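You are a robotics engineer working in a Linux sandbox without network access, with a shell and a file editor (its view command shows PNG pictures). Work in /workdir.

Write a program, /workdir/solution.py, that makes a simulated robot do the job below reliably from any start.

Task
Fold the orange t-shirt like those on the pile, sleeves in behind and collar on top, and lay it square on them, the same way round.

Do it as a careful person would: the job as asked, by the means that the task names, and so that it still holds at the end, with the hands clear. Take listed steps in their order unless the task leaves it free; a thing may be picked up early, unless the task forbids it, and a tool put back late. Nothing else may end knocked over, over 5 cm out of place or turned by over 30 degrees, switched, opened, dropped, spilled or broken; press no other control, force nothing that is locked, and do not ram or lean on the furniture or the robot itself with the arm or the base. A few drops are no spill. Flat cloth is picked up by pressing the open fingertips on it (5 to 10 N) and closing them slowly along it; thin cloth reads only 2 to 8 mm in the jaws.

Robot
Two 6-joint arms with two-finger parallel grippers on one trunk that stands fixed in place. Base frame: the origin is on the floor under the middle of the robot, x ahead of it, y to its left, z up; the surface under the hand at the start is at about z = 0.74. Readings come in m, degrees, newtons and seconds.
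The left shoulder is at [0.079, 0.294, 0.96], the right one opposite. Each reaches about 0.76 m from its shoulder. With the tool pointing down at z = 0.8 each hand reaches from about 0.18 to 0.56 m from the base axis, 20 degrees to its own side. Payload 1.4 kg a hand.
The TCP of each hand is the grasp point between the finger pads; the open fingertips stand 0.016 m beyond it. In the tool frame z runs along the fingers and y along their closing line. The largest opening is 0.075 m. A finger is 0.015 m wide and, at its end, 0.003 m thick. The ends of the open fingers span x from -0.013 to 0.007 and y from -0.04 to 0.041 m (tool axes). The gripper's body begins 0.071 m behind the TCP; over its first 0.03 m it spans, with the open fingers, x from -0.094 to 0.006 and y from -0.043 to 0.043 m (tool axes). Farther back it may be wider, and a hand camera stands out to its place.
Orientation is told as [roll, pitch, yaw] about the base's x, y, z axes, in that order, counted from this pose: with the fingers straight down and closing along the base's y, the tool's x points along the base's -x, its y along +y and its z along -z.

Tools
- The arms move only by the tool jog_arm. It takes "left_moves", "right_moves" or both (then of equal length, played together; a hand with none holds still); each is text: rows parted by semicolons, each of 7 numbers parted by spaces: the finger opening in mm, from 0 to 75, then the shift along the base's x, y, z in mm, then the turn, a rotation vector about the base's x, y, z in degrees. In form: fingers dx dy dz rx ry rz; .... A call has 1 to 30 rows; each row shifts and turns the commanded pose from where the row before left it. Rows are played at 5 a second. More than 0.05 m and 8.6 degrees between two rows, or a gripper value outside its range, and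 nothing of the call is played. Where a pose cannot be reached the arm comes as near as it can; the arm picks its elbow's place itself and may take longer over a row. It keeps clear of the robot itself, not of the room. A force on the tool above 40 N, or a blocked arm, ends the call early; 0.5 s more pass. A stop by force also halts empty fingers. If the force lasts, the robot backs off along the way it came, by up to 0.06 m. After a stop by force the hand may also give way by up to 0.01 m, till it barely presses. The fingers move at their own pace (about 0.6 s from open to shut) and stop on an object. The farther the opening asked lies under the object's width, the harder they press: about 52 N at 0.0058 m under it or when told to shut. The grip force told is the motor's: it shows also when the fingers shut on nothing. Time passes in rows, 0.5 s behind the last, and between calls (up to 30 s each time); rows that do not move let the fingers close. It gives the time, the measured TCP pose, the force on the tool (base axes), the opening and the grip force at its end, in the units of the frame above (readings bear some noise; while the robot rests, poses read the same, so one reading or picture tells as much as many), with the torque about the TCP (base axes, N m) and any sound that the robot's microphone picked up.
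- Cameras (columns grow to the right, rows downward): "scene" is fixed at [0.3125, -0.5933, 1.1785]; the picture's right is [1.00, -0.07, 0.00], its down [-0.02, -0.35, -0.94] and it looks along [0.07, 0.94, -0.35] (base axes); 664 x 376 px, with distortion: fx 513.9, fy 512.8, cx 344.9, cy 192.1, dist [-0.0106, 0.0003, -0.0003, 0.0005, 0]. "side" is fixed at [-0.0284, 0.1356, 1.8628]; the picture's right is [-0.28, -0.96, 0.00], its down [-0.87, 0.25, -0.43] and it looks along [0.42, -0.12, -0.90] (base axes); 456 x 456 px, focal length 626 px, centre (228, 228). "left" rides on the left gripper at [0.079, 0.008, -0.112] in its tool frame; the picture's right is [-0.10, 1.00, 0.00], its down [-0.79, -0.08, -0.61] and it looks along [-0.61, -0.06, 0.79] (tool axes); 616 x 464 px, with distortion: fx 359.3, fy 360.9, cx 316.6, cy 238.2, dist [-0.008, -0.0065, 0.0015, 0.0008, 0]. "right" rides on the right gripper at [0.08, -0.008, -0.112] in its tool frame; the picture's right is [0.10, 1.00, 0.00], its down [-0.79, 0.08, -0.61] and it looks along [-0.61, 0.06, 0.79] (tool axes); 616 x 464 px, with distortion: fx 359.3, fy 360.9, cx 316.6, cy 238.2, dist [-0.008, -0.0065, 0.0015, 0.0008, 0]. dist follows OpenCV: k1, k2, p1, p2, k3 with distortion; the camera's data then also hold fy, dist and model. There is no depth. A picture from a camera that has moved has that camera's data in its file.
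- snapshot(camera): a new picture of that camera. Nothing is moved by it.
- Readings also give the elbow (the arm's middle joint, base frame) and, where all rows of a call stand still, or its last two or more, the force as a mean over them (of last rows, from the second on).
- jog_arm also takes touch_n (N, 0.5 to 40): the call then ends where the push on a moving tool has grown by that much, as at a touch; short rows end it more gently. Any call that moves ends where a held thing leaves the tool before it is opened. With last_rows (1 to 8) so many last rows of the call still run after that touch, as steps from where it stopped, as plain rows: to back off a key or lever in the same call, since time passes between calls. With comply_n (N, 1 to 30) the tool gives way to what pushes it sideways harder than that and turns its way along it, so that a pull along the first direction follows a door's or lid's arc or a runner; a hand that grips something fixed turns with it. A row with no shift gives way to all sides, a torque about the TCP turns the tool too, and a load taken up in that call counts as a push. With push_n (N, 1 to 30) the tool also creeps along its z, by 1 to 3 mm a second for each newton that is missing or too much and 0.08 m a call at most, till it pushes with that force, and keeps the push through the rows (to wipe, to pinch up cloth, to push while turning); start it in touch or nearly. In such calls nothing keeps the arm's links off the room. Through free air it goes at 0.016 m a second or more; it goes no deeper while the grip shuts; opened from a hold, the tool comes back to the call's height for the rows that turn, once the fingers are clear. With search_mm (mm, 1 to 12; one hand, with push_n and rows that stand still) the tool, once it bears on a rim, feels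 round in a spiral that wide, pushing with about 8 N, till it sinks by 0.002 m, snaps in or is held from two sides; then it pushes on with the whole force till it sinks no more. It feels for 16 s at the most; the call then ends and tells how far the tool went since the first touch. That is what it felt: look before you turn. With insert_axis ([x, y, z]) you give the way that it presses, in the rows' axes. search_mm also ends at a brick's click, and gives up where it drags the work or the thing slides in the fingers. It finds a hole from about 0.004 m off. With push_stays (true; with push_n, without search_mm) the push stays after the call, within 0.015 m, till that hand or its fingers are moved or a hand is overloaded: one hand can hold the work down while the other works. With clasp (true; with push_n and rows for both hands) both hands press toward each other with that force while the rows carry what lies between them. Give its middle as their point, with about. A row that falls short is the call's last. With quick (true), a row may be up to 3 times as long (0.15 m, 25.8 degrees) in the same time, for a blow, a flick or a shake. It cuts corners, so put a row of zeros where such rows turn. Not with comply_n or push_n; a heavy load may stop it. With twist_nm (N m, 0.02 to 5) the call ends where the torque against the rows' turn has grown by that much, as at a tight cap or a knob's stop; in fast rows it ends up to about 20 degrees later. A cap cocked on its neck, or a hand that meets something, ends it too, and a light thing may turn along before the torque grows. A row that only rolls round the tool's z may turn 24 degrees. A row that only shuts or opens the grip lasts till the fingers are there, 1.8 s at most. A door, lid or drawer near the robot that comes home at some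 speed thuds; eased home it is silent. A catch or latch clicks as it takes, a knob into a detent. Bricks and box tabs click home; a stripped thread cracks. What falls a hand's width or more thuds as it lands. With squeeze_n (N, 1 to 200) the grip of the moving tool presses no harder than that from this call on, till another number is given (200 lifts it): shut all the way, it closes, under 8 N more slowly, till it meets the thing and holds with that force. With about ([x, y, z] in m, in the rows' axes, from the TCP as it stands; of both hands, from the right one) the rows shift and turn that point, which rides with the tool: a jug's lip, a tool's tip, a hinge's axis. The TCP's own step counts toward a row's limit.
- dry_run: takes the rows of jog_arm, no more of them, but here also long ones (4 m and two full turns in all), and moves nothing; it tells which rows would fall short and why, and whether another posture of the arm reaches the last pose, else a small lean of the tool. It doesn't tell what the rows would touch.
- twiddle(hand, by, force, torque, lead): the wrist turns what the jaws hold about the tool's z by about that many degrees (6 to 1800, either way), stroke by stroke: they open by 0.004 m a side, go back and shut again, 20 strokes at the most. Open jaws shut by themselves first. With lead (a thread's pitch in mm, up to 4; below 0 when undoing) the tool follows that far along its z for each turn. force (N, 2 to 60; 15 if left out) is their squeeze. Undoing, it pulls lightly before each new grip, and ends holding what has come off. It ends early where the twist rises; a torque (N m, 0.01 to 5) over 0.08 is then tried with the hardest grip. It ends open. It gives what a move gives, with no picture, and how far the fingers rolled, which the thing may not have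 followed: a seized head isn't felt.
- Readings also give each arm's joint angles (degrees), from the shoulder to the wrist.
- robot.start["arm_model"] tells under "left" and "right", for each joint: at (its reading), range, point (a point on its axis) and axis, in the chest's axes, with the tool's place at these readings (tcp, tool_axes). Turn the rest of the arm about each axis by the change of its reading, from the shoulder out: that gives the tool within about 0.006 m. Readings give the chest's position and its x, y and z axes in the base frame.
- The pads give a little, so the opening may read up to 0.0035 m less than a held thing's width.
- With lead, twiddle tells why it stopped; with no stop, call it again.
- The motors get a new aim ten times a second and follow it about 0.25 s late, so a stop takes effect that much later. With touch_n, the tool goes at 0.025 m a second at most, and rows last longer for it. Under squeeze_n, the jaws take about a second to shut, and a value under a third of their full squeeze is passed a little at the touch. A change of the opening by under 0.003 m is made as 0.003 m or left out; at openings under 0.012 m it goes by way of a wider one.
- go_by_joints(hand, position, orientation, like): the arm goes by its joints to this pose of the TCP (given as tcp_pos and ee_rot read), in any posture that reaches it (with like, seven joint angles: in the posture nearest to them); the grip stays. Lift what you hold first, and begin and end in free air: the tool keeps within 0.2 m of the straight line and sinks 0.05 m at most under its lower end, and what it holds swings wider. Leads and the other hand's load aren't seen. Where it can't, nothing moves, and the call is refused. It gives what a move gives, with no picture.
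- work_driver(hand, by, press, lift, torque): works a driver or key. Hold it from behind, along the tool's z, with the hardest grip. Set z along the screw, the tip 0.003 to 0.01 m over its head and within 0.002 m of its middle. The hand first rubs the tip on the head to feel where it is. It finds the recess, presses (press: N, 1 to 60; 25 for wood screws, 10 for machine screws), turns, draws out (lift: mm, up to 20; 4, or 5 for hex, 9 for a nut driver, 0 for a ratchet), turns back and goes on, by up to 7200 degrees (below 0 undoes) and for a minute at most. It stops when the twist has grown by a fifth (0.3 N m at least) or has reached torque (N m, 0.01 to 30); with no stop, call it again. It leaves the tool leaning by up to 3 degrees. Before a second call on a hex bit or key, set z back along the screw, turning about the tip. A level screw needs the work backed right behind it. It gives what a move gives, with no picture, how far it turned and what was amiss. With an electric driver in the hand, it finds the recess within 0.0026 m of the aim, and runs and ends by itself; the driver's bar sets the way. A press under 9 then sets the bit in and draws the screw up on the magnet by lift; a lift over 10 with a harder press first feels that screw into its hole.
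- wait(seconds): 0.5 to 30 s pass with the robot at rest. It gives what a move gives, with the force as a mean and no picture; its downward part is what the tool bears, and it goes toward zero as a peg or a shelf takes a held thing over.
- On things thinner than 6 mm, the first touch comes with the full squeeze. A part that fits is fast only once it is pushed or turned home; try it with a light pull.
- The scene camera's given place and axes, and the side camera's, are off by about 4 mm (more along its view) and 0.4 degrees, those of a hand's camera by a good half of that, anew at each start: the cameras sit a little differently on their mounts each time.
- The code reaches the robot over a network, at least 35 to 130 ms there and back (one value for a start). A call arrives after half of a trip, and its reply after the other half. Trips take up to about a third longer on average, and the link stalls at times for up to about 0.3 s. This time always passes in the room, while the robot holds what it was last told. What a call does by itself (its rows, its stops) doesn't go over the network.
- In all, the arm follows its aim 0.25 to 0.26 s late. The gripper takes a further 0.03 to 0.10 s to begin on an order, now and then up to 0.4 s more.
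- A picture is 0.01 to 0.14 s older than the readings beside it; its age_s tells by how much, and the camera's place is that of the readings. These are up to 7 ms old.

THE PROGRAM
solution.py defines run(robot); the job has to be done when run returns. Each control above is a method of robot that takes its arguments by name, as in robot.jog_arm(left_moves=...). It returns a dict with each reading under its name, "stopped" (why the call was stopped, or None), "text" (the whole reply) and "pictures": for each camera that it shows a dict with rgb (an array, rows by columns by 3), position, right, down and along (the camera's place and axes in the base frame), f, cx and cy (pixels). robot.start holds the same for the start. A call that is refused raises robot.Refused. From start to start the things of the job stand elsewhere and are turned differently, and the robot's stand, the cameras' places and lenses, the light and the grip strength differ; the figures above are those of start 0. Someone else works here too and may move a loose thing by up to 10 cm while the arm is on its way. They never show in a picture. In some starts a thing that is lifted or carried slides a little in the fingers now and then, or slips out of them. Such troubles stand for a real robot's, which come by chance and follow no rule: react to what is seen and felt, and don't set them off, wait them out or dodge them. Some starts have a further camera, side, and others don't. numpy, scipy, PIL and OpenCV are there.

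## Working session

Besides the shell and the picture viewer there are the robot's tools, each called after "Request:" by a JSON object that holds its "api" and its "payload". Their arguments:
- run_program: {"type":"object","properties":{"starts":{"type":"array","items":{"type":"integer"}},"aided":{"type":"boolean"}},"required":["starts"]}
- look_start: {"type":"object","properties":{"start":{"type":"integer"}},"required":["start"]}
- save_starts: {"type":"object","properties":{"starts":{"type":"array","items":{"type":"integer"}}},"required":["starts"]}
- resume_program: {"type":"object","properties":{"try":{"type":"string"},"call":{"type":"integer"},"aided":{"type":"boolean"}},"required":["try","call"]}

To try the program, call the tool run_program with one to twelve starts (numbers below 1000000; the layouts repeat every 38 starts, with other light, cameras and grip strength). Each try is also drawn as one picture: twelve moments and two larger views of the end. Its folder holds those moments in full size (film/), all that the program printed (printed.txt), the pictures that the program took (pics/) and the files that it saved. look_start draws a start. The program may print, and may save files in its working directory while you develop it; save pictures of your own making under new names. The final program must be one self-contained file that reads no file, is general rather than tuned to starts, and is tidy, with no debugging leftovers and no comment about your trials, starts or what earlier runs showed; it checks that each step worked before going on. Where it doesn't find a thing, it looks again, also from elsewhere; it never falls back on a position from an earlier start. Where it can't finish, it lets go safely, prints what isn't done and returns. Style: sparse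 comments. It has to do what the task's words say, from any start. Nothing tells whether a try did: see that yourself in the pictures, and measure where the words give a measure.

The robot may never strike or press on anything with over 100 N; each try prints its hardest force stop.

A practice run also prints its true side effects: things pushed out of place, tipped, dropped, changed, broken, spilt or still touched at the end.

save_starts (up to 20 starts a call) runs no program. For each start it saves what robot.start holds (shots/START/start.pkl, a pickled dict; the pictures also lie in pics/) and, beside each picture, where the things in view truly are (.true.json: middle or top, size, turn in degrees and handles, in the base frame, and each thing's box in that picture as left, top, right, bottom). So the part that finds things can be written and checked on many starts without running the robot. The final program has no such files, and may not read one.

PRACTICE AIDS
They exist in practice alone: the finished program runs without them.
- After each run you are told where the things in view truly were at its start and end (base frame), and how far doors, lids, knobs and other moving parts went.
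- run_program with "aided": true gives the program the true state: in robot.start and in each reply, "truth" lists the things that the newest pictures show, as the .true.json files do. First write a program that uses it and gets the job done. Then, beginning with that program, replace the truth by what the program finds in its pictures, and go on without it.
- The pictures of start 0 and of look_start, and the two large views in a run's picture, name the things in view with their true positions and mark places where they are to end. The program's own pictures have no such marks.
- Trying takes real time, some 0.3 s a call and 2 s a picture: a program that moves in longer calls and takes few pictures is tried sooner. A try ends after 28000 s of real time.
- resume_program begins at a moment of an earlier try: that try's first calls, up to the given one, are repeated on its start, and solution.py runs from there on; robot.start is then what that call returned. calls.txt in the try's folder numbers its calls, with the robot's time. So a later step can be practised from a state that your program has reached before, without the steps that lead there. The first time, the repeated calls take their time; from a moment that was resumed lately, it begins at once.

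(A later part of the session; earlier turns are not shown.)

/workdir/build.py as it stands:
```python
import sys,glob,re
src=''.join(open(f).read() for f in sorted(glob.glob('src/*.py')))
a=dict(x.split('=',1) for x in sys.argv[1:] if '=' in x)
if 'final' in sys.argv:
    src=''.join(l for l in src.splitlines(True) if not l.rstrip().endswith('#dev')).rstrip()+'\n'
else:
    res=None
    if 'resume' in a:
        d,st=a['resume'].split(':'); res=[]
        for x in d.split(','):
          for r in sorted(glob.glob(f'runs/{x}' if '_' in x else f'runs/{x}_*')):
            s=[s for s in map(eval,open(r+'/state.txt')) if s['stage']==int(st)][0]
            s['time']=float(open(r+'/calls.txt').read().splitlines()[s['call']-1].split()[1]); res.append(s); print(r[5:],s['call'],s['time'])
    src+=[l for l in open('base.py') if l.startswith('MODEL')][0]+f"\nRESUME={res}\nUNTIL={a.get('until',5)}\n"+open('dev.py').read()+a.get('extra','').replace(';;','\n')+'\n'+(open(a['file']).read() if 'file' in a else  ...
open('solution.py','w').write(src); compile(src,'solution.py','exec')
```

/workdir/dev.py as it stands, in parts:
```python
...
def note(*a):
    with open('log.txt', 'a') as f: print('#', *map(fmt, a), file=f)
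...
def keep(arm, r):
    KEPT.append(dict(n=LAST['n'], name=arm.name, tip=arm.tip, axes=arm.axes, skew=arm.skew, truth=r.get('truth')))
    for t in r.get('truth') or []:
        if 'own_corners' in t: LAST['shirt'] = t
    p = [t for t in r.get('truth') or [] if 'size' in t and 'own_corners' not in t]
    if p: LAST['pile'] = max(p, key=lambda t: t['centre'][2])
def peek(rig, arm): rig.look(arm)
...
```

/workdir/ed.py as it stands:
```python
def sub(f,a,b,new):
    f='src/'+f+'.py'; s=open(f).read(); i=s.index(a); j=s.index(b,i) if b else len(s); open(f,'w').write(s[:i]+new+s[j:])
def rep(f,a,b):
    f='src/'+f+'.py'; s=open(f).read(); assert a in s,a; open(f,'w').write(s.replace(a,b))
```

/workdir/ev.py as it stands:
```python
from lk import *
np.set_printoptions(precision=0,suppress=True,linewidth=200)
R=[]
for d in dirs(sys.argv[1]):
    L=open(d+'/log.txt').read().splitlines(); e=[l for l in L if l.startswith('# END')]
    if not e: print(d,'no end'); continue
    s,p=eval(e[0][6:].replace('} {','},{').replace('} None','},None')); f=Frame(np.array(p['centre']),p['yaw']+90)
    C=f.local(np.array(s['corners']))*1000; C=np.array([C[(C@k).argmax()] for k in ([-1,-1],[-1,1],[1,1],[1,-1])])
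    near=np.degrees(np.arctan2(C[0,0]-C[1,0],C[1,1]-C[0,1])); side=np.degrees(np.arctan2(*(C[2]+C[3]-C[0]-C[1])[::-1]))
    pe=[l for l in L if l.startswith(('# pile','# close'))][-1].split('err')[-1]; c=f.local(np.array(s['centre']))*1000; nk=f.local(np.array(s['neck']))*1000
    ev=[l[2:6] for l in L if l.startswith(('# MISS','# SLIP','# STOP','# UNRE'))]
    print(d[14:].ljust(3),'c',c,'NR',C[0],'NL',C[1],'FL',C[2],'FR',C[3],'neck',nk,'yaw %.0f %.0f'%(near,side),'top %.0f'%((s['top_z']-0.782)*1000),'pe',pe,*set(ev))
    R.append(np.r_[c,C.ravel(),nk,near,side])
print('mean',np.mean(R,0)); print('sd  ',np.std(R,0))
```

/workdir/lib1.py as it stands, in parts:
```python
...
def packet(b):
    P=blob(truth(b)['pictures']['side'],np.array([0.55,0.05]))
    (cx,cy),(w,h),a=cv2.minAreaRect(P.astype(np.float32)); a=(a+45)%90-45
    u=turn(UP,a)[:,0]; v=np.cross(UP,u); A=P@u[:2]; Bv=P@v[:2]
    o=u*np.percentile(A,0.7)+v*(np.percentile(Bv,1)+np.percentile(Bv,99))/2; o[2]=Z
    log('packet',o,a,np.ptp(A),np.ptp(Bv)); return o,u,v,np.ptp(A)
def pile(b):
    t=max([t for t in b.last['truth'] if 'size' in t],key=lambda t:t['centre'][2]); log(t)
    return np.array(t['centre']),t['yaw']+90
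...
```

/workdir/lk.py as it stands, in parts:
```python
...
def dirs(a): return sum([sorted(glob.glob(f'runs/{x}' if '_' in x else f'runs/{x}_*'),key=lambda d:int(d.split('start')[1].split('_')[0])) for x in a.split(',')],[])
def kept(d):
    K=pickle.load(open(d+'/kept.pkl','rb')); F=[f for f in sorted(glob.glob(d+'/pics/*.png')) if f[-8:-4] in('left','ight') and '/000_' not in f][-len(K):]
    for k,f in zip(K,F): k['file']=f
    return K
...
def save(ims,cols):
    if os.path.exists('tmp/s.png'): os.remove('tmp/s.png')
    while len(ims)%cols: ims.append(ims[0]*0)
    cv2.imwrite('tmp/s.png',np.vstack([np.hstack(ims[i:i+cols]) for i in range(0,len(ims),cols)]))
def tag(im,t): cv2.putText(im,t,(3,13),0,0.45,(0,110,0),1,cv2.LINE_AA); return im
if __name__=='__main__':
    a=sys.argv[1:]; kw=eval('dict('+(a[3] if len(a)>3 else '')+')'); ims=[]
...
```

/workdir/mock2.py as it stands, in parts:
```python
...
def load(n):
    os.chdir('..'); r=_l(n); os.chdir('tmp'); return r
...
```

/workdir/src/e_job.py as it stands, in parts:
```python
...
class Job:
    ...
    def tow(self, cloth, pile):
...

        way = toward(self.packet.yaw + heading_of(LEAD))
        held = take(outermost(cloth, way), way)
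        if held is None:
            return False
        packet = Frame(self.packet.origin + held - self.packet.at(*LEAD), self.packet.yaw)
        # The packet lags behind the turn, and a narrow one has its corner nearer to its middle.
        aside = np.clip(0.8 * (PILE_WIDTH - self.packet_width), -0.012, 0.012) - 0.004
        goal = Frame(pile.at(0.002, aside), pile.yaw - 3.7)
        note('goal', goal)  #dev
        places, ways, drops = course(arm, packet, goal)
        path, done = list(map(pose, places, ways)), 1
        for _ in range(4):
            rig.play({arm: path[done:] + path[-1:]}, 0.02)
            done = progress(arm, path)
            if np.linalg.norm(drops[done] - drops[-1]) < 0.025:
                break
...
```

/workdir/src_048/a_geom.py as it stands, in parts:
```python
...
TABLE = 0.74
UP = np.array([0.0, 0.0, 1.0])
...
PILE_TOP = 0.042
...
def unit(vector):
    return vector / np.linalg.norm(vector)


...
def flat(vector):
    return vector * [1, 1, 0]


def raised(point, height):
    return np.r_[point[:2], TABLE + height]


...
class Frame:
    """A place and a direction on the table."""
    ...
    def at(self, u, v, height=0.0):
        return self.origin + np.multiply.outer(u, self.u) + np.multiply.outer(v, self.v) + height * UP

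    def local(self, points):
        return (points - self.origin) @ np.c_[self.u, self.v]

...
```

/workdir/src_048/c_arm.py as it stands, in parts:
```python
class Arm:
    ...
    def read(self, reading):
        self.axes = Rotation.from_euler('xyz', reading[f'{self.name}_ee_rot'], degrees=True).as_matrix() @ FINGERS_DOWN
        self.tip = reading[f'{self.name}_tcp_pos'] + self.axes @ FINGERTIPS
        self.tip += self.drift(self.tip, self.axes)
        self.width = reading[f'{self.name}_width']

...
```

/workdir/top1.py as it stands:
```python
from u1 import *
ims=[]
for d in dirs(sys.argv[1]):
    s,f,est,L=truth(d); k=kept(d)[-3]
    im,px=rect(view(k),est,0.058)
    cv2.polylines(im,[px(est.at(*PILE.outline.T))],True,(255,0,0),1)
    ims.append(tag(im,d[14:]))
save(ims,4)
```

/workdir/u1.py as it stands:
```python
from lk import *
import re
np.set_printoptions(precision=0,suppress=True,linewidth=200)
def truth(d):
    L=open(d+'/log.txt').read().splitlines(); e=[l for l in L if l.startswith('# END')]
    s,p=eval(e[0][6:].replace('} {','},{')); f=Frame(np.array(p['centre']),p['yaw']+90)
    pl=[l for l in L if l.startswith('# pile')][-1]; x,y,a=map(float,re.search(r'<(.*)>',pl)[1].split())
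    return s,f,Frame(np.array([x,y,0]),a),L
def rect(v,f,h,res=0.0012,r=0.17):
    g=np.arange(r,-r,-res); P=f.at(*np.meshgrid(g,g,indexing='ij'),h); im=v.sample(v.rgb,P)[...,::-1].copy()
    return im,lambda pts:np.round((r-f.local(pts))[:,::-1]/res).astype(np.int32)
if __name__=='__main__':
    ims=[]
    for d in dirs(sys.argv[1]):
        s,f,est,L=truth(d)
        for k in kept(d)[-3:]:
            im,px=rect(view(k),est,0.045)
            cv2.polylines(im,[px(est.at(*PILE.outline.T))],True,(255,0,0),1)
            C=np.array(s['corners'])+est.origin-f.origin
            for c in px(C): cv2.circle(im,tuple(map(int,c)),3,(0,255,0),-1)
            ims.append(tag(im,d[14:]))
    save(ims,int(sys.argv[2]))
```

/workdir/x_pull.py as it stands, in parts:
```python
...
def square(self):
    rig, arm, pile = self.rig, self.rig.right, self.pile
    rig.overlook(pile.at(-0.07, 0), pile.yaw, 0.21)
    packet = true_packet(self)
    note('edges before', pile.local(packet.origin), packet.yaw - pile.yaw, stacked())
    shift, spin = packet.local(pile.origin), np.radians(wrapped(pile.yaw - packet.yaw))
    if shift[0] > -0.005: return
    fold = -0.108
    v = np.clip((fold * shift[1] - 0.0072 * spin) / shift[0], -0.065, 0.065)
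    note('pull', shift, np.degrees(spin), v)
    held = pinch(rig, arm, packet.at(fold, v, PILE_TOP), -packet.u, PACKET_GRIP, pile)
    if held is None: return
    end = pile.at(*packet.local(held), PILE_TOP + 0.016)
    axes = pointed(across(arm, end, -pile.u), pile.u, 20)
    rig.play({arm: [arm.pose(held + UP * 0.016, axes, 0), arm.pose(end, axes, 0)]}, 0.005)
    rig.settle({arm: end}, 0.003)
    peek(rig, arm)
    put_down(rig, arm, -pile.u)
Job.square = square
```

Request:
{"api": "resume_program", "payload": {"try": "049_start3054", "call": 145, "aided": true}}

```text
start 3054: the program ran to its end; ended at 247 s after 19 calls; force stops 0; side effects: none; picture: runs/050_start3054/film.png
truly, at the start (base frame, m): orange t-shirt middle [0.456, -0.115, 0.742], its own corners (two of the hem, then the upper outer ends) [[0.226, -0.283, 0.742], [0.223, 0.05, 0.742], [0.569, 0.138, 0.743], [0.573, -0.366, 0.743]], the middle of its top edge [0.659, -0.114, 0.742], 100% lying open; folded orange t-shirt middle [0.435, -0.554, 0.771], turned -66.0 degrees; folded orange t-shirt middle [0.442, -0.547, 0.75], turned -69.0 degrees
truly, at the end (base frame, m): orange t-shirt middle [0.435, -0.566, 0.792], its own corners (two of the hem, then the upper outer ends) [[0.526, -0.508, 0.79], [0.539, -0.562, 0.791], [0.448, -0.534, 0.786], [0.467, -0.603, 0.796]], the middle of its top edge [0.535, -0.546, 0.787], 30% lying open; folded orange t-shirt middle [0.435, -0.554, 0.771], turned -66.0 degrees; folded orange t-shirt middle [0.442, -0.547, 0.75], turned -69.0 degrees
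```

```bash
cd /workdir; cut -c1-170 runs/050_start3054/log.txt | grep -v END; python3 ev.py 050 | head -1; cat > w2.py <<'E'
# last pictures of runs:  w2.py RUN first count cols
from lk import *
ims=[]
for d in dirs(sys.argv[1]):
    K=kept(d)
    for k in eval('K'+sys.argv[2]): ims.append(tag(cv2.resize(cv2.imread(k['file'])[::-1,::-1],None,fx=float(sys.argv[4]),fy=float(sys.argv[4]),interpolation=cv2.INTER_AREA),f"{d[14:]} #{k['n']}"))
save(ims,int(sys.argv[3]))
E
python3 w2.py 050 '[:]' 3 0.65
```

```text
146 218.3 travel overlook r [0.367 -0.583 0.950] err [ 2 -2  3] [-2 -1 21] F [ 5 -4  3] w 0.075
# edges before [0.016 -0.030] -8.086 TRUE c [8 -29] NR NL FL FR [[-95 -107] [-70 79] [135 50] [83 -137]] pile <0.435 -0.554 24.0>
# pull [-0.020 0.028] 8.086 0.065
148 222.1 travel pinch r [0.347 -0.539 0.832] err [-7  3  4] [ 12   1 -74] F [ 4 -4  0] w 0.037
149 223.1 go pinch r [0.347 -0.539 0.816] err [-2 -1 13] [ 13   0 -75] F [ 2 -1  1] w 0.037
150 223.8 settle pinch r [0.349 -0.539 0.816] err [-4 -1 13] [ 13   0 -75] F [ 1 -1  1] w 0.037
151 226.6 go pinch r [0.347 -0.540 0.767] err [ 1 -4 21] [ 14  -1 -75] F [1 0 4] w 0.037
153 229.2 pinch square r [0.364 -0.535 0.762] err [-4 -6 26] [ 15  -1 -76] F [-6  2  8] w 0.0048
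154 229.9 pinch square r [0.364 -0.535 0.782] err [-4 -5  9] [ 15  -1 -76] F [-3  1  1] w 0.0047
155 232.7 square g r [0.332 -0.527 0.798] err [-1 -1  3] [ 18   1 -68] F [ 5 -3 -1] w 0.0046
157 235.5 put_down square r [0.305 -0.539 0.888] err [ 4 -5  0] [  1  -1 -66] F [ 0 -1  0] w 0.0257
# STAGE 5 call 157 {'centre': [0.434, -0.566, 0.792], 'corners': [[0.323, -0.494, 0.793], [0.37, -0.679, 0.797], [0.566, -0.618, 0.775], [0.522, -0.443, 0.788]], 'top_z':
158 238.9 travel overlook r [0.367 -0.583 0.950] err [-5  0 15] [-3 -1 21] F [-5  3 -2] w 0.075
160 240.9 travel inspect r [0.439 -0.672 0.910] err [-5  8 15] [-14  -2  40] F [-7  6 -2] w 0.075
162 244.3 travel inspect r [0.351 -0.470 0.910] err [-4 -4  5] [ -2   1 -42] F [ 5 -4  0] w 0.075
164 247.3 travel park r [0.320 -0.360 0.930] err [ 1 -2  9] [-1  0 28] F [ 4 -2  1] w 0.0
164 247.3 travel park l [0.320 0.360 0.930] err [ 0  0 -1] [  0   0 -30] F [2 0 0] w 0.0Traceback (most recent call last):
  File "/workdir/ev.py", line 10, in <module>
    pe=[l for l in L if l.startswith(('# pile','# close'))][-1].split('err')[-1]; c=f.local(np.array(s['centre']))*1000; nk=f.local(np.array(s['neck']))*1000
       ~~~~~~~~~~~~~~~~~~~~~~~~~~~~~~~~~~~~~~~~~~~~~~~~~~~~^^^^
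IndexError: list index out of range
```

View /workdir/tmp/s.png

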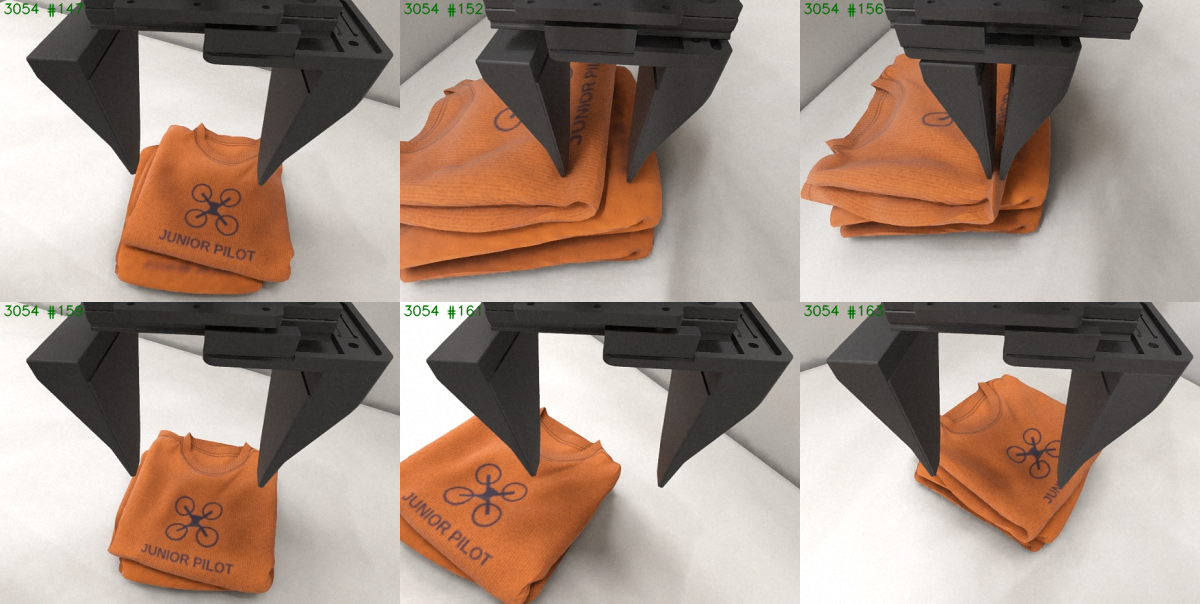

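```bash
cd /workdir && cat > w3.py <<'E'
# packet pose on the pile at every look after the tow
from lk import *
import re
np.set_printoptions(precision=0,suppress=True,linewidth=220)
def pose(s,f):
    C=f.local(np.array(s['corners']))*1000; C=np.array([C[(C@k).argmax()] for k in ([-1,-1],[-1,1],[1,1],[1,-1])])
    near=np.degrees(np.arctan2(C[0,0]-C[1,0],C[1,1]-C[0,1])); side=np.degrees(np.arctan2(*(C[2]+C[3]-C[0]-C[1])[::-1]))
    L=lambda k:f.local(np.array(s[k]))*1000
    return dict(c=L('centre'),C=C,near=near,side=side,neck=L('neck'),hem=L('own_corners')[:2].mean(0),top=(s['top_z']-0.782)*1000)
def show(p): return f"c {p['c']} yaw {p['near']:3.0f} {p['side']:3.0f} C {p['C'].ravel()} neck {p['neck']} hem {p['hem']} top {p['top']:.0f}"
if __name__=='__main__':
  R=[]
  for d in dirs(sys.argv[1]):
    A=open(d+'/log.txt').read().splitlines(); K=pickle.load(open(d+'/kept.pkl','rb'))
    e=[l for l in A if l.startswith('# END')]
    if not e: print(d,'no end'); continue
    s,p=eval(e[0][6:].replace('} {','},{')); f=Frame(np.array(p['centre']),p['yaw']+90)
    ns=[int(l.split()[0]) for l in A if ' put_down ' in l]; name=d[5:].replace('_start',':').ljust(9)
    if not any(' put_down tow' in l for l in A): ns=[0]+ns
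    for n in ns:
        t=[t for k in K if k['n']>n for t in k['truth'] or [] if 'own_corners' in t][0]; print(name,show(pose(t,f))); name=' '*9
        nx=[m for m in ns if m>n]+[9999]; cur=0
        for l in A:
            if l[0].isdigit(): cur=int(l.split()[0])
            elif n<=cur<nx[0] and l.startswith(('# pull','# MISS','# SLIP','# STOP','# print')) and len(sys.argv)>2: print(' '*12,l[2:150])
    q=pose(s,f); R.append(np.r_[q['c'],q['near'],q['side'],q['C'].ravel(),q['neck'],q['hem'],q['top']])
  print('mean',np.mean(R,0)); print('sd  ',np.std(R,0))
E
python3 w3.py 050 1
```

```text
050:3054  c [  9. -29.] yaw  -7  -9 C [ -95. -108.  -71.   80.  135.   50.   83. -138.] neck [110. -53.] hem [109. -38.] top 32
             pull [-0.020 0.028] 8.086 0.065
          c [ -5. -11.] yaw  -9  -8 C [-110.  -88.  -82.   99.  125.   67.   94. -112.] neck [ 95. -33.] hem [ 97. -22.] top 29
mean [  -5.  -11.   -9.   -8. -110.  -88.  -82.   99.  125.   67.   94. -112.   95.  -33.   97.  -22.   29.]
sd   [0. 0. 0. 0. 0. 0. 0. 0. 0. 0. 0. 0. 0. 0. 0. 0. 0.]
```

```bash
cd /workdir && python3 - <<'E'
from ed import *
rep('e_job',"goal = Frame(pile.at(0.002, aside), pile.yaw - 3.7)","goal = Frame(pile.at(0.028, aside), pile.yaw - 4.5)")
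s=open('x_pull.py').read()
s=s.replace("""    end = pile.at(*packet.local(held), PILE_TOP + 0.016)
""","""    move = pile.at(*packet.local(held)) - flat(held) - TABLE * UP
    start = raised(arm.tip, PILE_TOP + 0.016)
    end = start + move + 0.005 * unit(move)
    note('pull hand', pile.local(start), pile.local(end), pile.local(held))
""").replace("arm.pose(held + UP * 0.016, axes, 0)","arm.pose(start, axes, 0)").replace("    peek(rig, arm)\n","    note('pull end', pile.local(arm.tip))\n")
open('x_pull.py','w').write(s)
E
python3 build.py file=x_pull.py; python3 -c "print([s%38 for s in [3040, 3048, 3049, 3070, 3074, 3075, 3077, 3050, 3051, 3052, 3054, 3058, 2041]])"
```

```text
[0, 8, 9, 30, 34, 35, 37, 10, 11, 12, 14, 18, 27]
```

Request:
{"api": "run_program", "payload": {"starts": [3800,3808,3809,3806,3807,3813,3815,3821,3827,3834,3835,3837], "aided": true}}

```text
start 3800: the program ran to its end; ended at 297 s after 184 calls; force stops 0; side effects: none; picture: runs/051_start3800/film.png
truly, at the start (base frame, m): orange t-shirt middle [0.538, 0.072, 0.742], its own corners (two of the hem, then the upper outer ends) [[0.327, -0.12, 0.742], [0.289, 0.211, 0.742], [0.624, 0.335, 0.743], [0.68, -0.166, 0.743]], the middle of its top edge [0.74, 0.094, 0.742], 100% lying open; folded orange t-shirt middle [0.42, -0.393, 0.771], turned -118.0 degrees; folded orange t-shirt middle [0.428, -0.39, 0.75], turned -120.0 degrees
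truly, at the end (base frame, m): orange t-shirt middle [0.418, -0.393, 0.794], its own corners (two of the hem, then the upper outer ends) [[0.504, -0.434, 0.791], [0.481, -0.452, 0.792], [0.448, -0.387, 0.797], [0.424, -0.438, 0.795]], the middle of its top edge [0.52, -0.438, 0.786], 27% lying open; folded orange t-shirt middle [0.422, -0.394, 0.771], turned -118.0 degrees; folded orange t-shirt middle [0.43, -0.391, 0.75], turned -120.0 degrees

start 3808: the program ran to its end; ended at 260 s after 157 calls; force stops 0; side effects: none; picture: runs/051_start3808/film.png
truly, at the start (base frame, m): orange t-shirt middle [0.487, 0.027, 0.742], its own corners (two of the hem, then the upper outer ends) [[0.33, -0.211, 0.742], [0.211, 0.1, 0.742], [0.503, 0.303, 0.743], [0.684, -0.168, 0.743]], the middle of its top edge [0.676, 0.1, 0.742], 100% lying open; folded orange t-shirt middle [0.48, -0.455, 0.771], turned -118.0 degrees; folded orange t-shirt middle [0.489, -0.451, 0.75], turned -121.0 degrees
truly, at the end (base frame, m): orange t-shirt middle [0.48, -0.462, 0.793], its own corners (two of the hem, then the upper outer ends) [[0.588, -0.487, 0.791], [0.565, -0.532, 0.791], [0.491, -0.476, 0.786], [0.48, -0.485, 0.799]], the middle of its top edge [0.564, -0.5, 0.788], 31% lying open; folded orange t-shirt middle [0.48, -0.455, 0.771], turned -118.0 degrees; folded orange t-shirt middle [0.489, -0.452, 0.75], turned -121.0 degrees

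start 3809: the program ran to its end; ended at 304 s after 185 calls; force stops 0; side effects: none; picture: runs/051_start3809/film.png
truly, at the start (base frame, m): orange t-shirt middle [0.513, -0.02, 0.742], its own corners (two of the hem, then the upper outer ends) [[0.257, -0.146, 0.742], [0.312, 0.183, 0.742], [0.668, 0.21, 0.743], [0.584, -0.288, 0.743]], the middle of its top edge [0.713, -0.054, 0.742], 100% lying open; folded orange t-shirt middle [0.421, -0.48, 0.771], turned -71.0 degrees; folded orange t-shirt middle [0.429, -0.47, 0.75], turned -74.0 degrees
truly, at the end (base frame, m): orange t-shirt middle [0.423, -0.482, 0.794], its own corners (two of the hem, then the upper outer ends) [[0.509, -0.429, 0.794], [0.497, -0.457, 0.793], [0.428, -0.442, 0.79], [0.455, -0.5, 0.795]], the middle of its top edge [0.529, -0.447, 0.787], 27% lying open; folded orange t-shirt middle [0.425, -0.479, 0.771], turned -71.0 degrees; folded orange t-shirt middle [0.433, -0.469, 0.75], turned -74.0 degrees

start 3806: the program ran to its end; ended at 277 s after 164 calls; force stops 0; side effects: none; picture: runs/051_start3806/film.png
truly, at the start (base frame, m): orange t-shirt middle [0.546, -0.097, 0.742], its own corners (two of the hem, then the upper outer ends) [[0.371, -0.323, 0.742], [0.277, -0.003, 0.742], [0.584, 0.177, 0.743], [0.728, -0.307, 0.743]], the middle of its top edge [0.74, -0.04, 0.742], 100% lying open; folded orange t-shirt middle [0.511, -0.57, 0.771], turned -114.0 degrees; folded orange t-shirt middle [0.52, -0.565, 0.75], turned -116.0 degrees
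truly, at the end (base frame, m): orange t-shirt middle [0.51, -0.57, 0.793], its own corners (two of the hem, then the upper outer ends) [[0.619, -0.598, 0.791], [0.598, -0.636, 0.791], [0.512, -0.581, 0.786], [0.529, -0.606, 0.8]], the middle of its top edge [0.595, -0.618, 0.789], 29% lying open; folded orange t-shirt middle [0.511, -0.57, 0.771], turned -114.0 degrees; folded orange t-shirt middle [0.52, -0.565, 0.75], turned -116.0 degrees

start 3807: the program ran to its end; ended at 269 s after 159 calls; force stops 0; side effects: none; picture: runs/051_start3807/film.png
truly, at the start (base frame, m): orange t-shirt middle [0.523, -0.089, 0.742], its own corners (two of the hem, then the upper outer ends) [[0.347, -0.314, 0.742], [0.254, 0.006, 0.742], [0.563, 0.185, 0.743], [0.703, -0.3, 0.743]], the middle of its top edge [0.718, -0.033, 0.742], 100% lying open; folded orange t-shirt middle [0.501, -0.569, 0.771], turned -75.0 degrees; folded orange t-shirt middle [0.511, -0.557, 0.75], turned -77.0 degrees
truly, at the end (base frame, m): orange t-shirt middle [0.497, -0.563, 0.794], its own corners (two of the hem, then the upper outer ends) [[0.601, -0.51, 0.798], [0.587, -0.526, 0.795], [0.511, -0.51, 0.79], [0.543, -0.599, 0.798]], the middle of its top edge [0.584, -0.526, 0.798], 27% lying open; folded orange t-shirt middle [0.502, -0.57, 0.771], turned -75.0 degrees; folded orange t-shirt middle [0.511, -0.557, 0.75], turned -77.0 degrees

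start 3813: the program ran to its end; ended at 273 s after 172 calls; force stops 0; side effects: none; picture: runs/051_start3813/film.png
truly, at the start (base frame, m): orange t-shirt middle [0.474, 0.11, 0.742], its own corners (two of the hem, then the upper outer ends) [[0.248, -0.064, 0.742], [0.237, 0.269, 0.742], [0.581, 0.366, 0.743], [0.597, -0.138, 0.743]], the middle of its top edge [0.677, 0.117, 0.742], 100% lying open; folded orange t-shirt middle [0.47, -0.344, 0.771], turned -79.0 degrees; folded orange t-shirt middle [0.481, -0.332, 0.75], turned -82.0 degrees
truly, at the end (base frame, m): orange t-shirt middle [0.472, -0.348, 0.794], its own corners (two of the hem, then the upper outer ends) [[0.568, -0.328, 0.791], [0.565, -0.342, 0.792], [0.483, -0.295, 0.795], [0.516, -0.389, 0.795]], the middle of its top edge [0.571, -0.317, 0.792], 25% lying open; folded orange t-shirt middle [0.47, -0.347, 0.771], turned -80.0 degrees; folded orange t-shirt middle [0.482, -0.333, 0.75], turned -82.0 degrees

start 3815: the program ran to its end; ended at 262 s after 163 calls; force stops 0; side effects: none; picture: runs/051_start3815/film.png
truly, at the start (base frame, m): orange t-shirt middle [0.436, 0.065, 0.742], its own corners (two of the hem, then the upper outer ends) [[0.224, -0.126, 0.742], [0.188, 0.206, 0.742], [0.523, 0.328, 0.743], [0.577, -0.174, 0.743]], the middle of its top edge [0.638, 0.086, 0.742], 100% lying open; folded orange t-shirt middle [0.377, -0.415, 0.771], turned -111.0 degrees; folded orange t-shirt middle [0.387, -0.412, 0.75], turned -114.0 degrees
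truly, at the end (base frame, m): orange t-shirt middle [0.378, -0.421, 0.794], its own corners (two of the hem, then the upper outer ends) [[0.482, -0.43, 0.79], [0.462, -0.465, 0.79], [0.343, -0.438, 0.794], [0.388, -0.472, 0.805]], the middle of its top edge [0.468, -0.466, 0.792], 28% lying open; folded orange t-shirt middle [0.378, -0.417, 0.771], turned -111.0 degrees; folded orange t-shirt middle [0.387, -0.412, 0.75], turned -114.0 degrees

start 3821: the program ran to its end; ended at 260 s after 164 calls; force stops 0; side effects: none; picture: runs/051_start3821/film.png
truly, at the start (base frame, m): orange t-shirt middle [0.475, -0.065, 0.742], its own corners (two of the hem, then the upper outer ends) [[0.252, -0.242, 0.742], [0.236, 0.091, 0.742], [0.578, 0.193, 0.743], [0.602, -0.311, 0.743]], the middle of its top edge [0.678, -0.055, 0.742], 100% lying open; folded orange t-shirt middle [0.333, -0.47, 0.771], turned -98.0 degrees; folded orange t-shirt middle [0.343, -0.474, 0.75], turned -100.0 degrees
truly, at the end (base frame, m): orange t-shirt middle [0.327, -0.473, 0.794], its own corners (two of the hem, then the upper outer ends) [[0.422, -0.476, 0.793], [0.409, -0.496, 0.799], [0.368, -0.408, 0.793], [0.343, -0.542, 0.795]], the middle of its top edge [0.43, -0.501, 0.79], 25% lying open; folded orange t-shirt middle [0.334, -0.47, 0.771], turned -97.0 degrees; folded orange t-shirt middle [0.344, -0.474, 0.75], turned -100.0 degrees

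start 3827: the program ran to its end; ended at 267 s after 170 calls; force stops 0; side effects: none; picture: runs/051_start3827/film.png
truly, at the start (base frame, m): orange t-shirt middle [0.435, -0.018, 0.742], its own corners (two of the hem, then the upper outer ends) [[0.243, -0.228, 0.742], [0.174, 0.097, 0.742], [0.495, 0.253, 0.743], [0.599, -0.241, 0.743]], the middle of its top edge [0.633, 0.024, 0.742], 100% lying open; folded orange t-shirt middle [0.297, -0.485, 0.771], turned -86.0 degrees; folded orange t-shirt middle [0.309, -0.479, 0.75], turned -89.0 degrees
truly, at the end (base frame, m): orange t-shirt middle [0.313, -0.499, 0.793], its own corners (two of the hem, then the upper outer ends) [[0.418, -0.489, 0.789], [0.408, -0.51, 0.791], [0.334, -0.445, 0.791], [0.342, -0.544, 0.796]], the middle of its top edge [0.414, -0.49, 0.793], 26% lying open; folded orange t-shirt middle [0.298, -0.486, 0.771], turned -87.0 degrees; folded orange t-shirt middle [0.31, -0.479, 0.75], turned -89.0 degrees

start 3834: the program ran to its end; ended at 274 s after 182 calls; force stops 0; side effects: none; picture: runs/051_start3834/film.png
truly, at the start (base frame, m): orange t-shirt middle [0.522, -0.023, 0.742], its own corners (two of the hem, then the upper outer ends) [[0.311, -0.215, 0.742], [0.273, 0.116, 0.742], [0.608, 0.24, 0.743], [0.664, -0.261, 0.743]], the middle of its top edge [0.724, -0.001, 0.742], 100% lying open
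truly, at the end (base frame, m): orange t-shirt middle [0.502, -0.533, 0.794], its own corners (two of the hem, then the upper outer ends) [[0.576, -0.463, 0.795], [0.589, -0.493, 0.79], [0.522, -0.518, 0.786], [0.56, -0.558, 0.795]], the middle of its top edge [0.582, -0.461, 0.797], 27% lying open; folded orange t-shirt middle [0.504, -0.531, 0.771], turned -56.0 degrees; folded orange t-shirt middle [0.508, -0.525, 0.75], turned -59.0 degrees

start 3835: the program ran to its end; ended at 250 s after 164 calls; force stops 0; side effects: none; picture: runs/051_start3835/film.png
truly, at the start (base frame, m): orange t-shirt middle [0.441, 0.021, 0.742], its own corners (two of the hem, then the upper outer ends) [[0.221, -0.16, 0.742], [0.199, 0.173, 0.742], [0.539, 0.281, 0.743], [0.572, -0.223, 0.743]], the middle of its top edge [0.643, 0.034, 0.742], 100% lying open; folded orange t-shirt middle [0.351, -0.38, 0.771], turned -62.0 degrees; folded orange t-shirt middle [0.357, -0.375, 0.75], turned -64.0 degrees
truly, at the end (base frame, m): orange t-shirt middle [0.349, -0.382, 0.793], its own corners (two of the hem, then the upper outer ends) [[0.428, -0.316, 0.79], [0.446, -0.356, 0.79], [0.361, -0.383, 0.786], [0.381, -0.399, 0.795]], the middle of its top edge [0.438, -0.328, 0.79], 29% lying open; folded orange t-shirt middle [0.357, -0.375, 0.75], turned -64.0 degrees

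start 3837: the program ran to its end; ended at 283 s after 176 calls; force stops 0; side effects: none; picture: runs/051_start3837/film.png
truly, at the start (base frame, m): orange t-shirt middle [0.55, 0.126, 0.742], its own corners (two of the hem, then the upper outer ends) [[0.345, -0.072, 0.742], [0.297, 0.257, 0.742], [0.627, 0.392, 0.743], [0.7, -0.107, 0.743]], the middle of its top edge [0.751, 0.155, 0.742], 100% lying open; folded orange t-shirt middle [0.452, -0.298, 0.771], turned -99.0 degrees; folded orange t-shirt middle [0.462, -0.301, 0.75], turned -101.0 degrees
truly, at the end (base frame, m): orange t-shirt middle [0.452, -0.297, 0.792], its own corners (two of the hem, then the upper outer ends) [[0.536, -0.305, 0.79], [0.524, -0.346, 0.79], [0.477, -0.269, 0.791], [0.473, -0.315, 0.791]], the middle of its top edge [0.571, -0.312, 0.779], 31% lying open; folded orange t-shirt middle [0.453, -0.298, 0.771], turned -99.0 degrees; folded orange t-shirt middle [0.463, -0.302, 0.75], turned -101.0 degrees
```

```bash
cd /workdir; python3 w3.py 051 1 | grep -v "pull end"; python3 top1.py 051
```

```text
051:3800  c [ 31. -10.] yaw  -4  -3 C [-70. -89. -59.  81. 141.  72. 128. -98.] neck [134. -10.] hem [118. -25.] top 34
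             pull [-0.042 0.007] 3.223 0.028
             pull hand [-0.036 0.024] [-0.083 0.030] [-0.037 0.023]
          c [-4. -1.] yaw   0  -1 C [ -99.  -86. -100.   82.   95.   87.   86.  -94.] neck [107.   7.] hem [ 85. -10.] top 41
051:3806  c [17.  6.] yaw   4   3 C [-75. -90. -86.  84. 129.  93. 127. -78.] neck [120.  14.] hem [122.   9.] top 32
             pull [-0.024 -0.005] -3.191 -0.041
             pull hand [-0.054 -0.037] [-0.085 -0.040] [-0.054 -0.039]
          c [-1. -0.] yaw   0  -1 C [-94. -88. -95.  87. 123.  83. 108. -90.] neck [ 96. -10.] hem [108.  -3.] top 35
051:3807  c [ 32. -12.] yaw  -5  -8 C [ -72.  -79.  -58.   79.  140.   63.  113. -114.] neck [131. -32.] hem [132. -12.] top 32
             pull [-0.041 0.009] 6.371 0.044
             pull hand [-0.038 0.033] [-0.088 0.039] [-0.035 0.039]
          c [-3.  8.] yaw   9   8 C [ -88.  -83. -112.   72.  105.  105.  120.  -55.] neck [91. 21.] hem [102.  26.] top 37
051:3808  c [ 42. -23.] yaw -10 -13 C [ -67.  -96.  -36.   84.  166.   39.  112. -138.] neck [134. -42.] hem [136. -37.] top 34
             pull [-0.052 0.014] 11.413 0.057
             pull hand [-0.015 0.046] [-0.081 0.056] [-0.019 0.047]
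          c [ 3. -6.] yaw   4   2 C [-85. -98. -99.  86. 120.  88. 126. -85.] neck [95. -0.] hem [111.  -3.] top 38
051:3809  c [29.  5.] yaw  -2  -2 C [-72. -83. -65.  91. 129.  89. 125. -92.] neck [135.  -4.] hem [116.  10.] top 38
             pull [-0.041 -0.005] 1.959 -0.008
             pull hand [-0.042 -0.006] [-0.088 -0.013] [-0.039 -0.001]
          c [-3. -2.] yaw   1   1 C [-100.  -91. -102.   78.   98.   92.   96.  -96.] neck [109.  -4.] hem [85.  9.] top 37
051:3813  c [38. -3.] yaw -10  -9 C [ -74.  -69.  -47.   87.  145.   60.  127. -101.] neck [135. -14.] hem [127. -24.] top 35
             pull [-0.048 -0.002] 10.279 0.021
             pull hand [-0.021 0.032] [-0.079 0.024] [-0.027 0.029]
          c [ 2. -1.] yaw   3   2 C [ -94.  -84. -102.   74.  104.   82.  109.  -80.] neck [105.  12.] hem [97. -5.] top 34
051:3815  c [ 43. -18.] yaw -11 -11 C [ -68.  -80.  -36.   87.  156.   54.  120. -118.] neck [134. -46.] hem [132. -24.] top 35
             pull [-0.055 0.010] 10.840 0.046
             pull hand [-0.014 0.036] [-0.081 0.043] [-0.018 0.039]
          c [ 1. -4.] yaw  -0   2 C [-96. -84. -96.  84. 111.  93. 114. -82.] neck [102. -13.] hem [99.  5.] top 34
051:3821  c [24. -2.] yaw   5   3 C [-65. -85. -78.  73. 121.  86. 137. -77.] neck [128.  -3.] hem [113.   7.] top 35
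             pull [-0.032 0.004] -4.920 -0.007
             pull hand [-0.045 -0.018] [-0.083 -0.009] [-0.047 -0.015]
          c [-7. -4.] yaw  -3  -3 C [-108.  -76.  -99.   79.  102.   73.   97.  -93.] neck [ 99. -19.] hem [83. -6.] top 35
051:3827  c [ 21. -17.] yaw  -3  -5 C [ -75.  -97.  -65.   77.  137.   54.  118. -106.] neck [125. -26.] hem [118. -26.] top 33
             pull [-0.030 0.017] 4.960 0.065
             pull hand [-0.042 0.048] [-0.082 0.062] [-0.045 0.053]
             STOP ["right hand out of reach, approached as far as the arm canrow 11 (row 11: the arm would meet the robot's body; short by 0.003 m and 0.0 degree
             STOP ["right hand out of reach, approached as far as the arm canrow 1 (row 1: the arm would meet the robot's body; short by 0.01 m and 0.0 degrees)"
          c [ 14. -14.] yaw   2  -1 C [-75. -99. -80.  72. 131.  62. 117. -96.] neck [116. -10.] hem [114. -20.] top 31
             STOP ["right hand out of reach, approached as far as the arm canrow 4 (row 4: the arm would meet the robot's body; short by 0.01 m and 0.0 degrees)"
051:3834  c [ 26. -13.] yaw  -3   0 C [-77. -93. -67.  74. 129.  76. 122. -92.] neck [132.  -3.] hem [119. -16.] top 33
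             pull [-0.034 0.013] 1.496 0.045
             pull hand [-0.045 0.026] [-0.085 0.039] [-0.045 0.034]
          c [-3. -1.] yaw  -0  -3 C [-101.  -84. -101.   83.  110.   75.   96.  -95.] neck [104.  14.] hem [95.  0.] top 32
051:3835  c [ 25. -14.] yaw  -2  -2 C [ -76. -102.  -69.   79.  140.   65.  119. -104.] neck [129. -15.] hem [123. -21.] top 32
             pull [-0.034 0.014] 2.169 0.053
             pull hand [-0.048 0.039] [-0.088 0.052] [-0.045 0.041]
          c [-3. -1.] yaw   1   1 C [ -98.  -96. -100.   88.  110.   88.  106.  -89.] neck [101.   5.] hem [97. -2.] top 31
             STOP ["right hand out of reach, approached as far as the arm canrow 6 (row 6: the arm would meet the robot's body; short by 0.018 m and 5.0 degrees)
             STOP ["right hand out of reach, approached as far as the arm canrow 1 (row 1: the arm would meet the robot's body; short by 0.026 m and 0.0 degrees)
051:3837  c [ 34. -19.] yaw  -9  -6 C [ -76. -103.  -44.   95.  152.   65.  126. -115.] neck [133. -31.] hem [111. -45.] top 30
             pull [-0.045 0.014] 7.531 0.055
             pull hand [-0.029 0.047] [-0.084 0.058] [-0.030 0.045]
          c [-1.  1.] yaw  -0   1 C [-99. -97. -98. 104. 100. 103. 111. -90.] neck [119.   5.] hem [ 80. -15.] top 31
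mean [ -0.  -2.   1.   1. -95. -89. -99.  83. 109.  86. 107. -87. 104.   1.  96.  -2.  35.]
sd   [ 5.  5.  3.  3.  8.  7.  7.  8. 10. 12. 11. 11.  8. 12. 11. 11.  3.]
```

View /workdir/tmp/s.png

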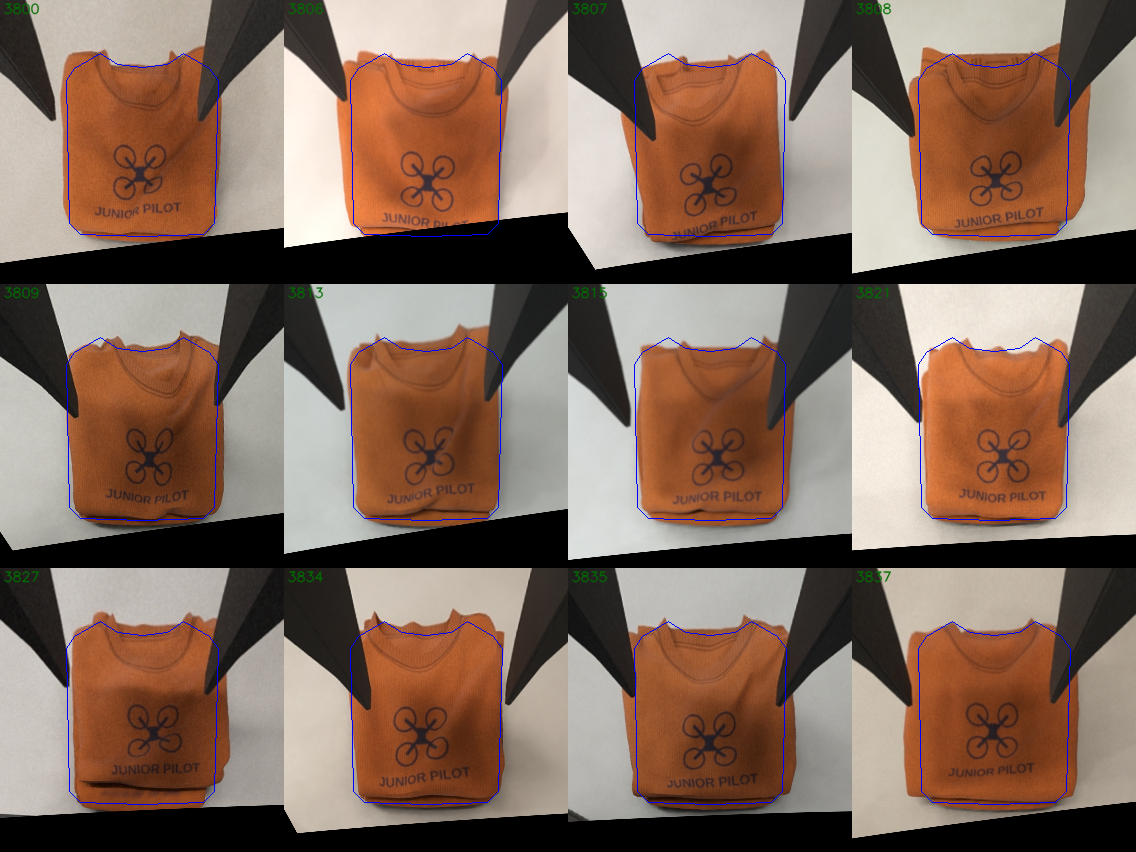

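```bash
cd /workdir && for s in 3827 3835 3821; do sed -n '/edges before/,/STAGE 5/p' runs/051_start$s/log.txt | grep -v "^# STAGE\|settle\|edges\|pull" | cut -c1-190; done; python3 - <<'E'
import pickle,numpy as np
s=pickle.load(open('shots/0/start.pkl','rb')); m=s['arm_model']['right']
for k in ('at','range','point'): print(k,np.round(m[k],3).tolist())
E
```

```text
154 240.2 travel pinch r [0.239 -0.426 0.832] err [-2  0 -3] [ 14   0 -90] F [ 3 -2  0] w 0.0377
155 241.2 go pinch r [0.239 -0.426 0.816] err [ 0 -3  2] [ 14  -1 -91] F [0 0 2] w 0.0377
157 244.5 go pinch r [0.237 -0.423 0.780] err [ 2 -4  4] [ 15  -1 -91] F [-2  0  8] w 0.0377
159 247.2 pinch square r [0.255 -0.423 0.775] err [ 5 -7  8] [ 17  -1 -91] F [-8 -1 12] w 0.0078
160 248.1 pinch square r [0.257 -0.426 0.782] err [ 3 -4  2] [ 17  -1 -91] F [-5  0  6] w 0.0078
161 250.9 square g r [0.220 -0.419 0.798] err [ 17 -11  -2] [ 20  -1 -87] F [ 3 -2 -1] w 0.0075
# STOP ["right hand out of reach, approached as far as the arm canrow 11 (row 11: the arm would meet the robot's body; short by 0.003 m and 0.0 degrees)"] None
# AIM [[right 11 0.003]]
# STOP ["right hand out of reach, approached as far as the arm canrow 1 (row 1: the arm would meet the robot's body; short by 0.01 m and 0.0 degrees)"] None
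# AIM [[right 1 0.01]]
163 253.3 put_down square r [0.202 -0.424 0.888] err [ 30  -3 -91] [ 19  -1 -86] F [-1  0  1] w 0.0257
# STOP ["right hand out of reach, approached as far as the arm canrow 4 (row 4: the arm would meet the robot's body; short by 0.01 m and 0.0 degrees)"] stopped in row 4 (right hand): the arm
148 225.4 travel pinch r [0.274 -0.380 0.832] err [-4  1 -1] [ 14   0 -62] F [ 3 -2  0] w 0.037
149 226.4 go pinch r [0.274 -0.380 0.816] err [ 0 -1  5] [ 14  -1 -63] F [0 0 2] w 0.037
150 228.8 go pinch r [0.273 -0.380 0.780] err [ 1 -1  5] [ 15  -1 -63] F [0 0 4] w 0.037
152 231.4 pinch square r [0.289 -0.372 0.775] err [-1 -4 10] [ 16  -1 -64] F [-7 -3 12] w 0.0047
153 232.1 pinch square r [0.290 -0.372 0.782] err [-2 -4  3] [ 16  -1 -63] F [-4 -3  6] w 0.0047
154 235.3 square g r [0.247 -0.383 0.798] err [ 4 -4 -1] [ 19  -1 -62] F [ 3 -2 -2] w 0.0046
156 238.0 put_down square r [0.216 -0.394 0.888] err [ -8   4 -86] [ 14   1 -62] F [-1  0 -3] w 0.0256
# STOP ["right hand out of reach, approached as far as the arm canrow 6 (row 6: the arm would meet the robot's body; short by 0.018 m and 5.0 degrees)"] None
# AIM [[right 6 0.018]]
149 232.9 travel pinch r [0.268 -0.480 0.832] err [-2  1  1] [ 14   0 -92] F [ 2 -2  1] w 0.0378
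150 233.9 go pinch r [0.268 -0.480 0.816] err [-1 -1  5] [ 15  -1 -93] F [1 0 2] w 0.0378
151 236.3 go pinch r [0.267 -0.480 0.776] err [ 1 -2 10] [ 15   0 -93] F [0 0 7] w 0.0378
153 238.9 pinch square r [0.284 -0.481 0.771] err [ 3 -4 17] [ 18   0 -93] F [-8  1 14] w 0.0071
154 239.7 pinch square r [0.286 -0.481 0.782] err [ 1 -4  8] [ 17   0 -93] F [-5  0  8] w 0.0071
155 242.7 square g r [0.250 -0.470 0.798] err [ 2 -4  1] [ 20   0 -98] F [ 4 -3  0] w 0.0068
157 246.1 put_down square r [0.218 -0.462 0.888] err [ 5 -7 -6] [  2  -1 -97] F [ 0  0 -1] w 0.026
at [30.23, 14.34, 0.0, 83.33, 82.17, 89.29, 29.55]
range [[-148.0, 173.0], [-88.0, 118.0], [0.0, 0.0], [2.0, 175.0], [-88.0, 88.0], [2.0, 178.0], [-118.0, 118.0]]
point [[0.06, -0.3, -0.041], [0.077, -0.29, 0.0], [0.077, -0.29, 0.0], [0.134, -0.257, 0.256], [0.35, -0.131, 0.283], [0.385, -0.111, 0.209], [0.35, -0.13, 0.173]]
```

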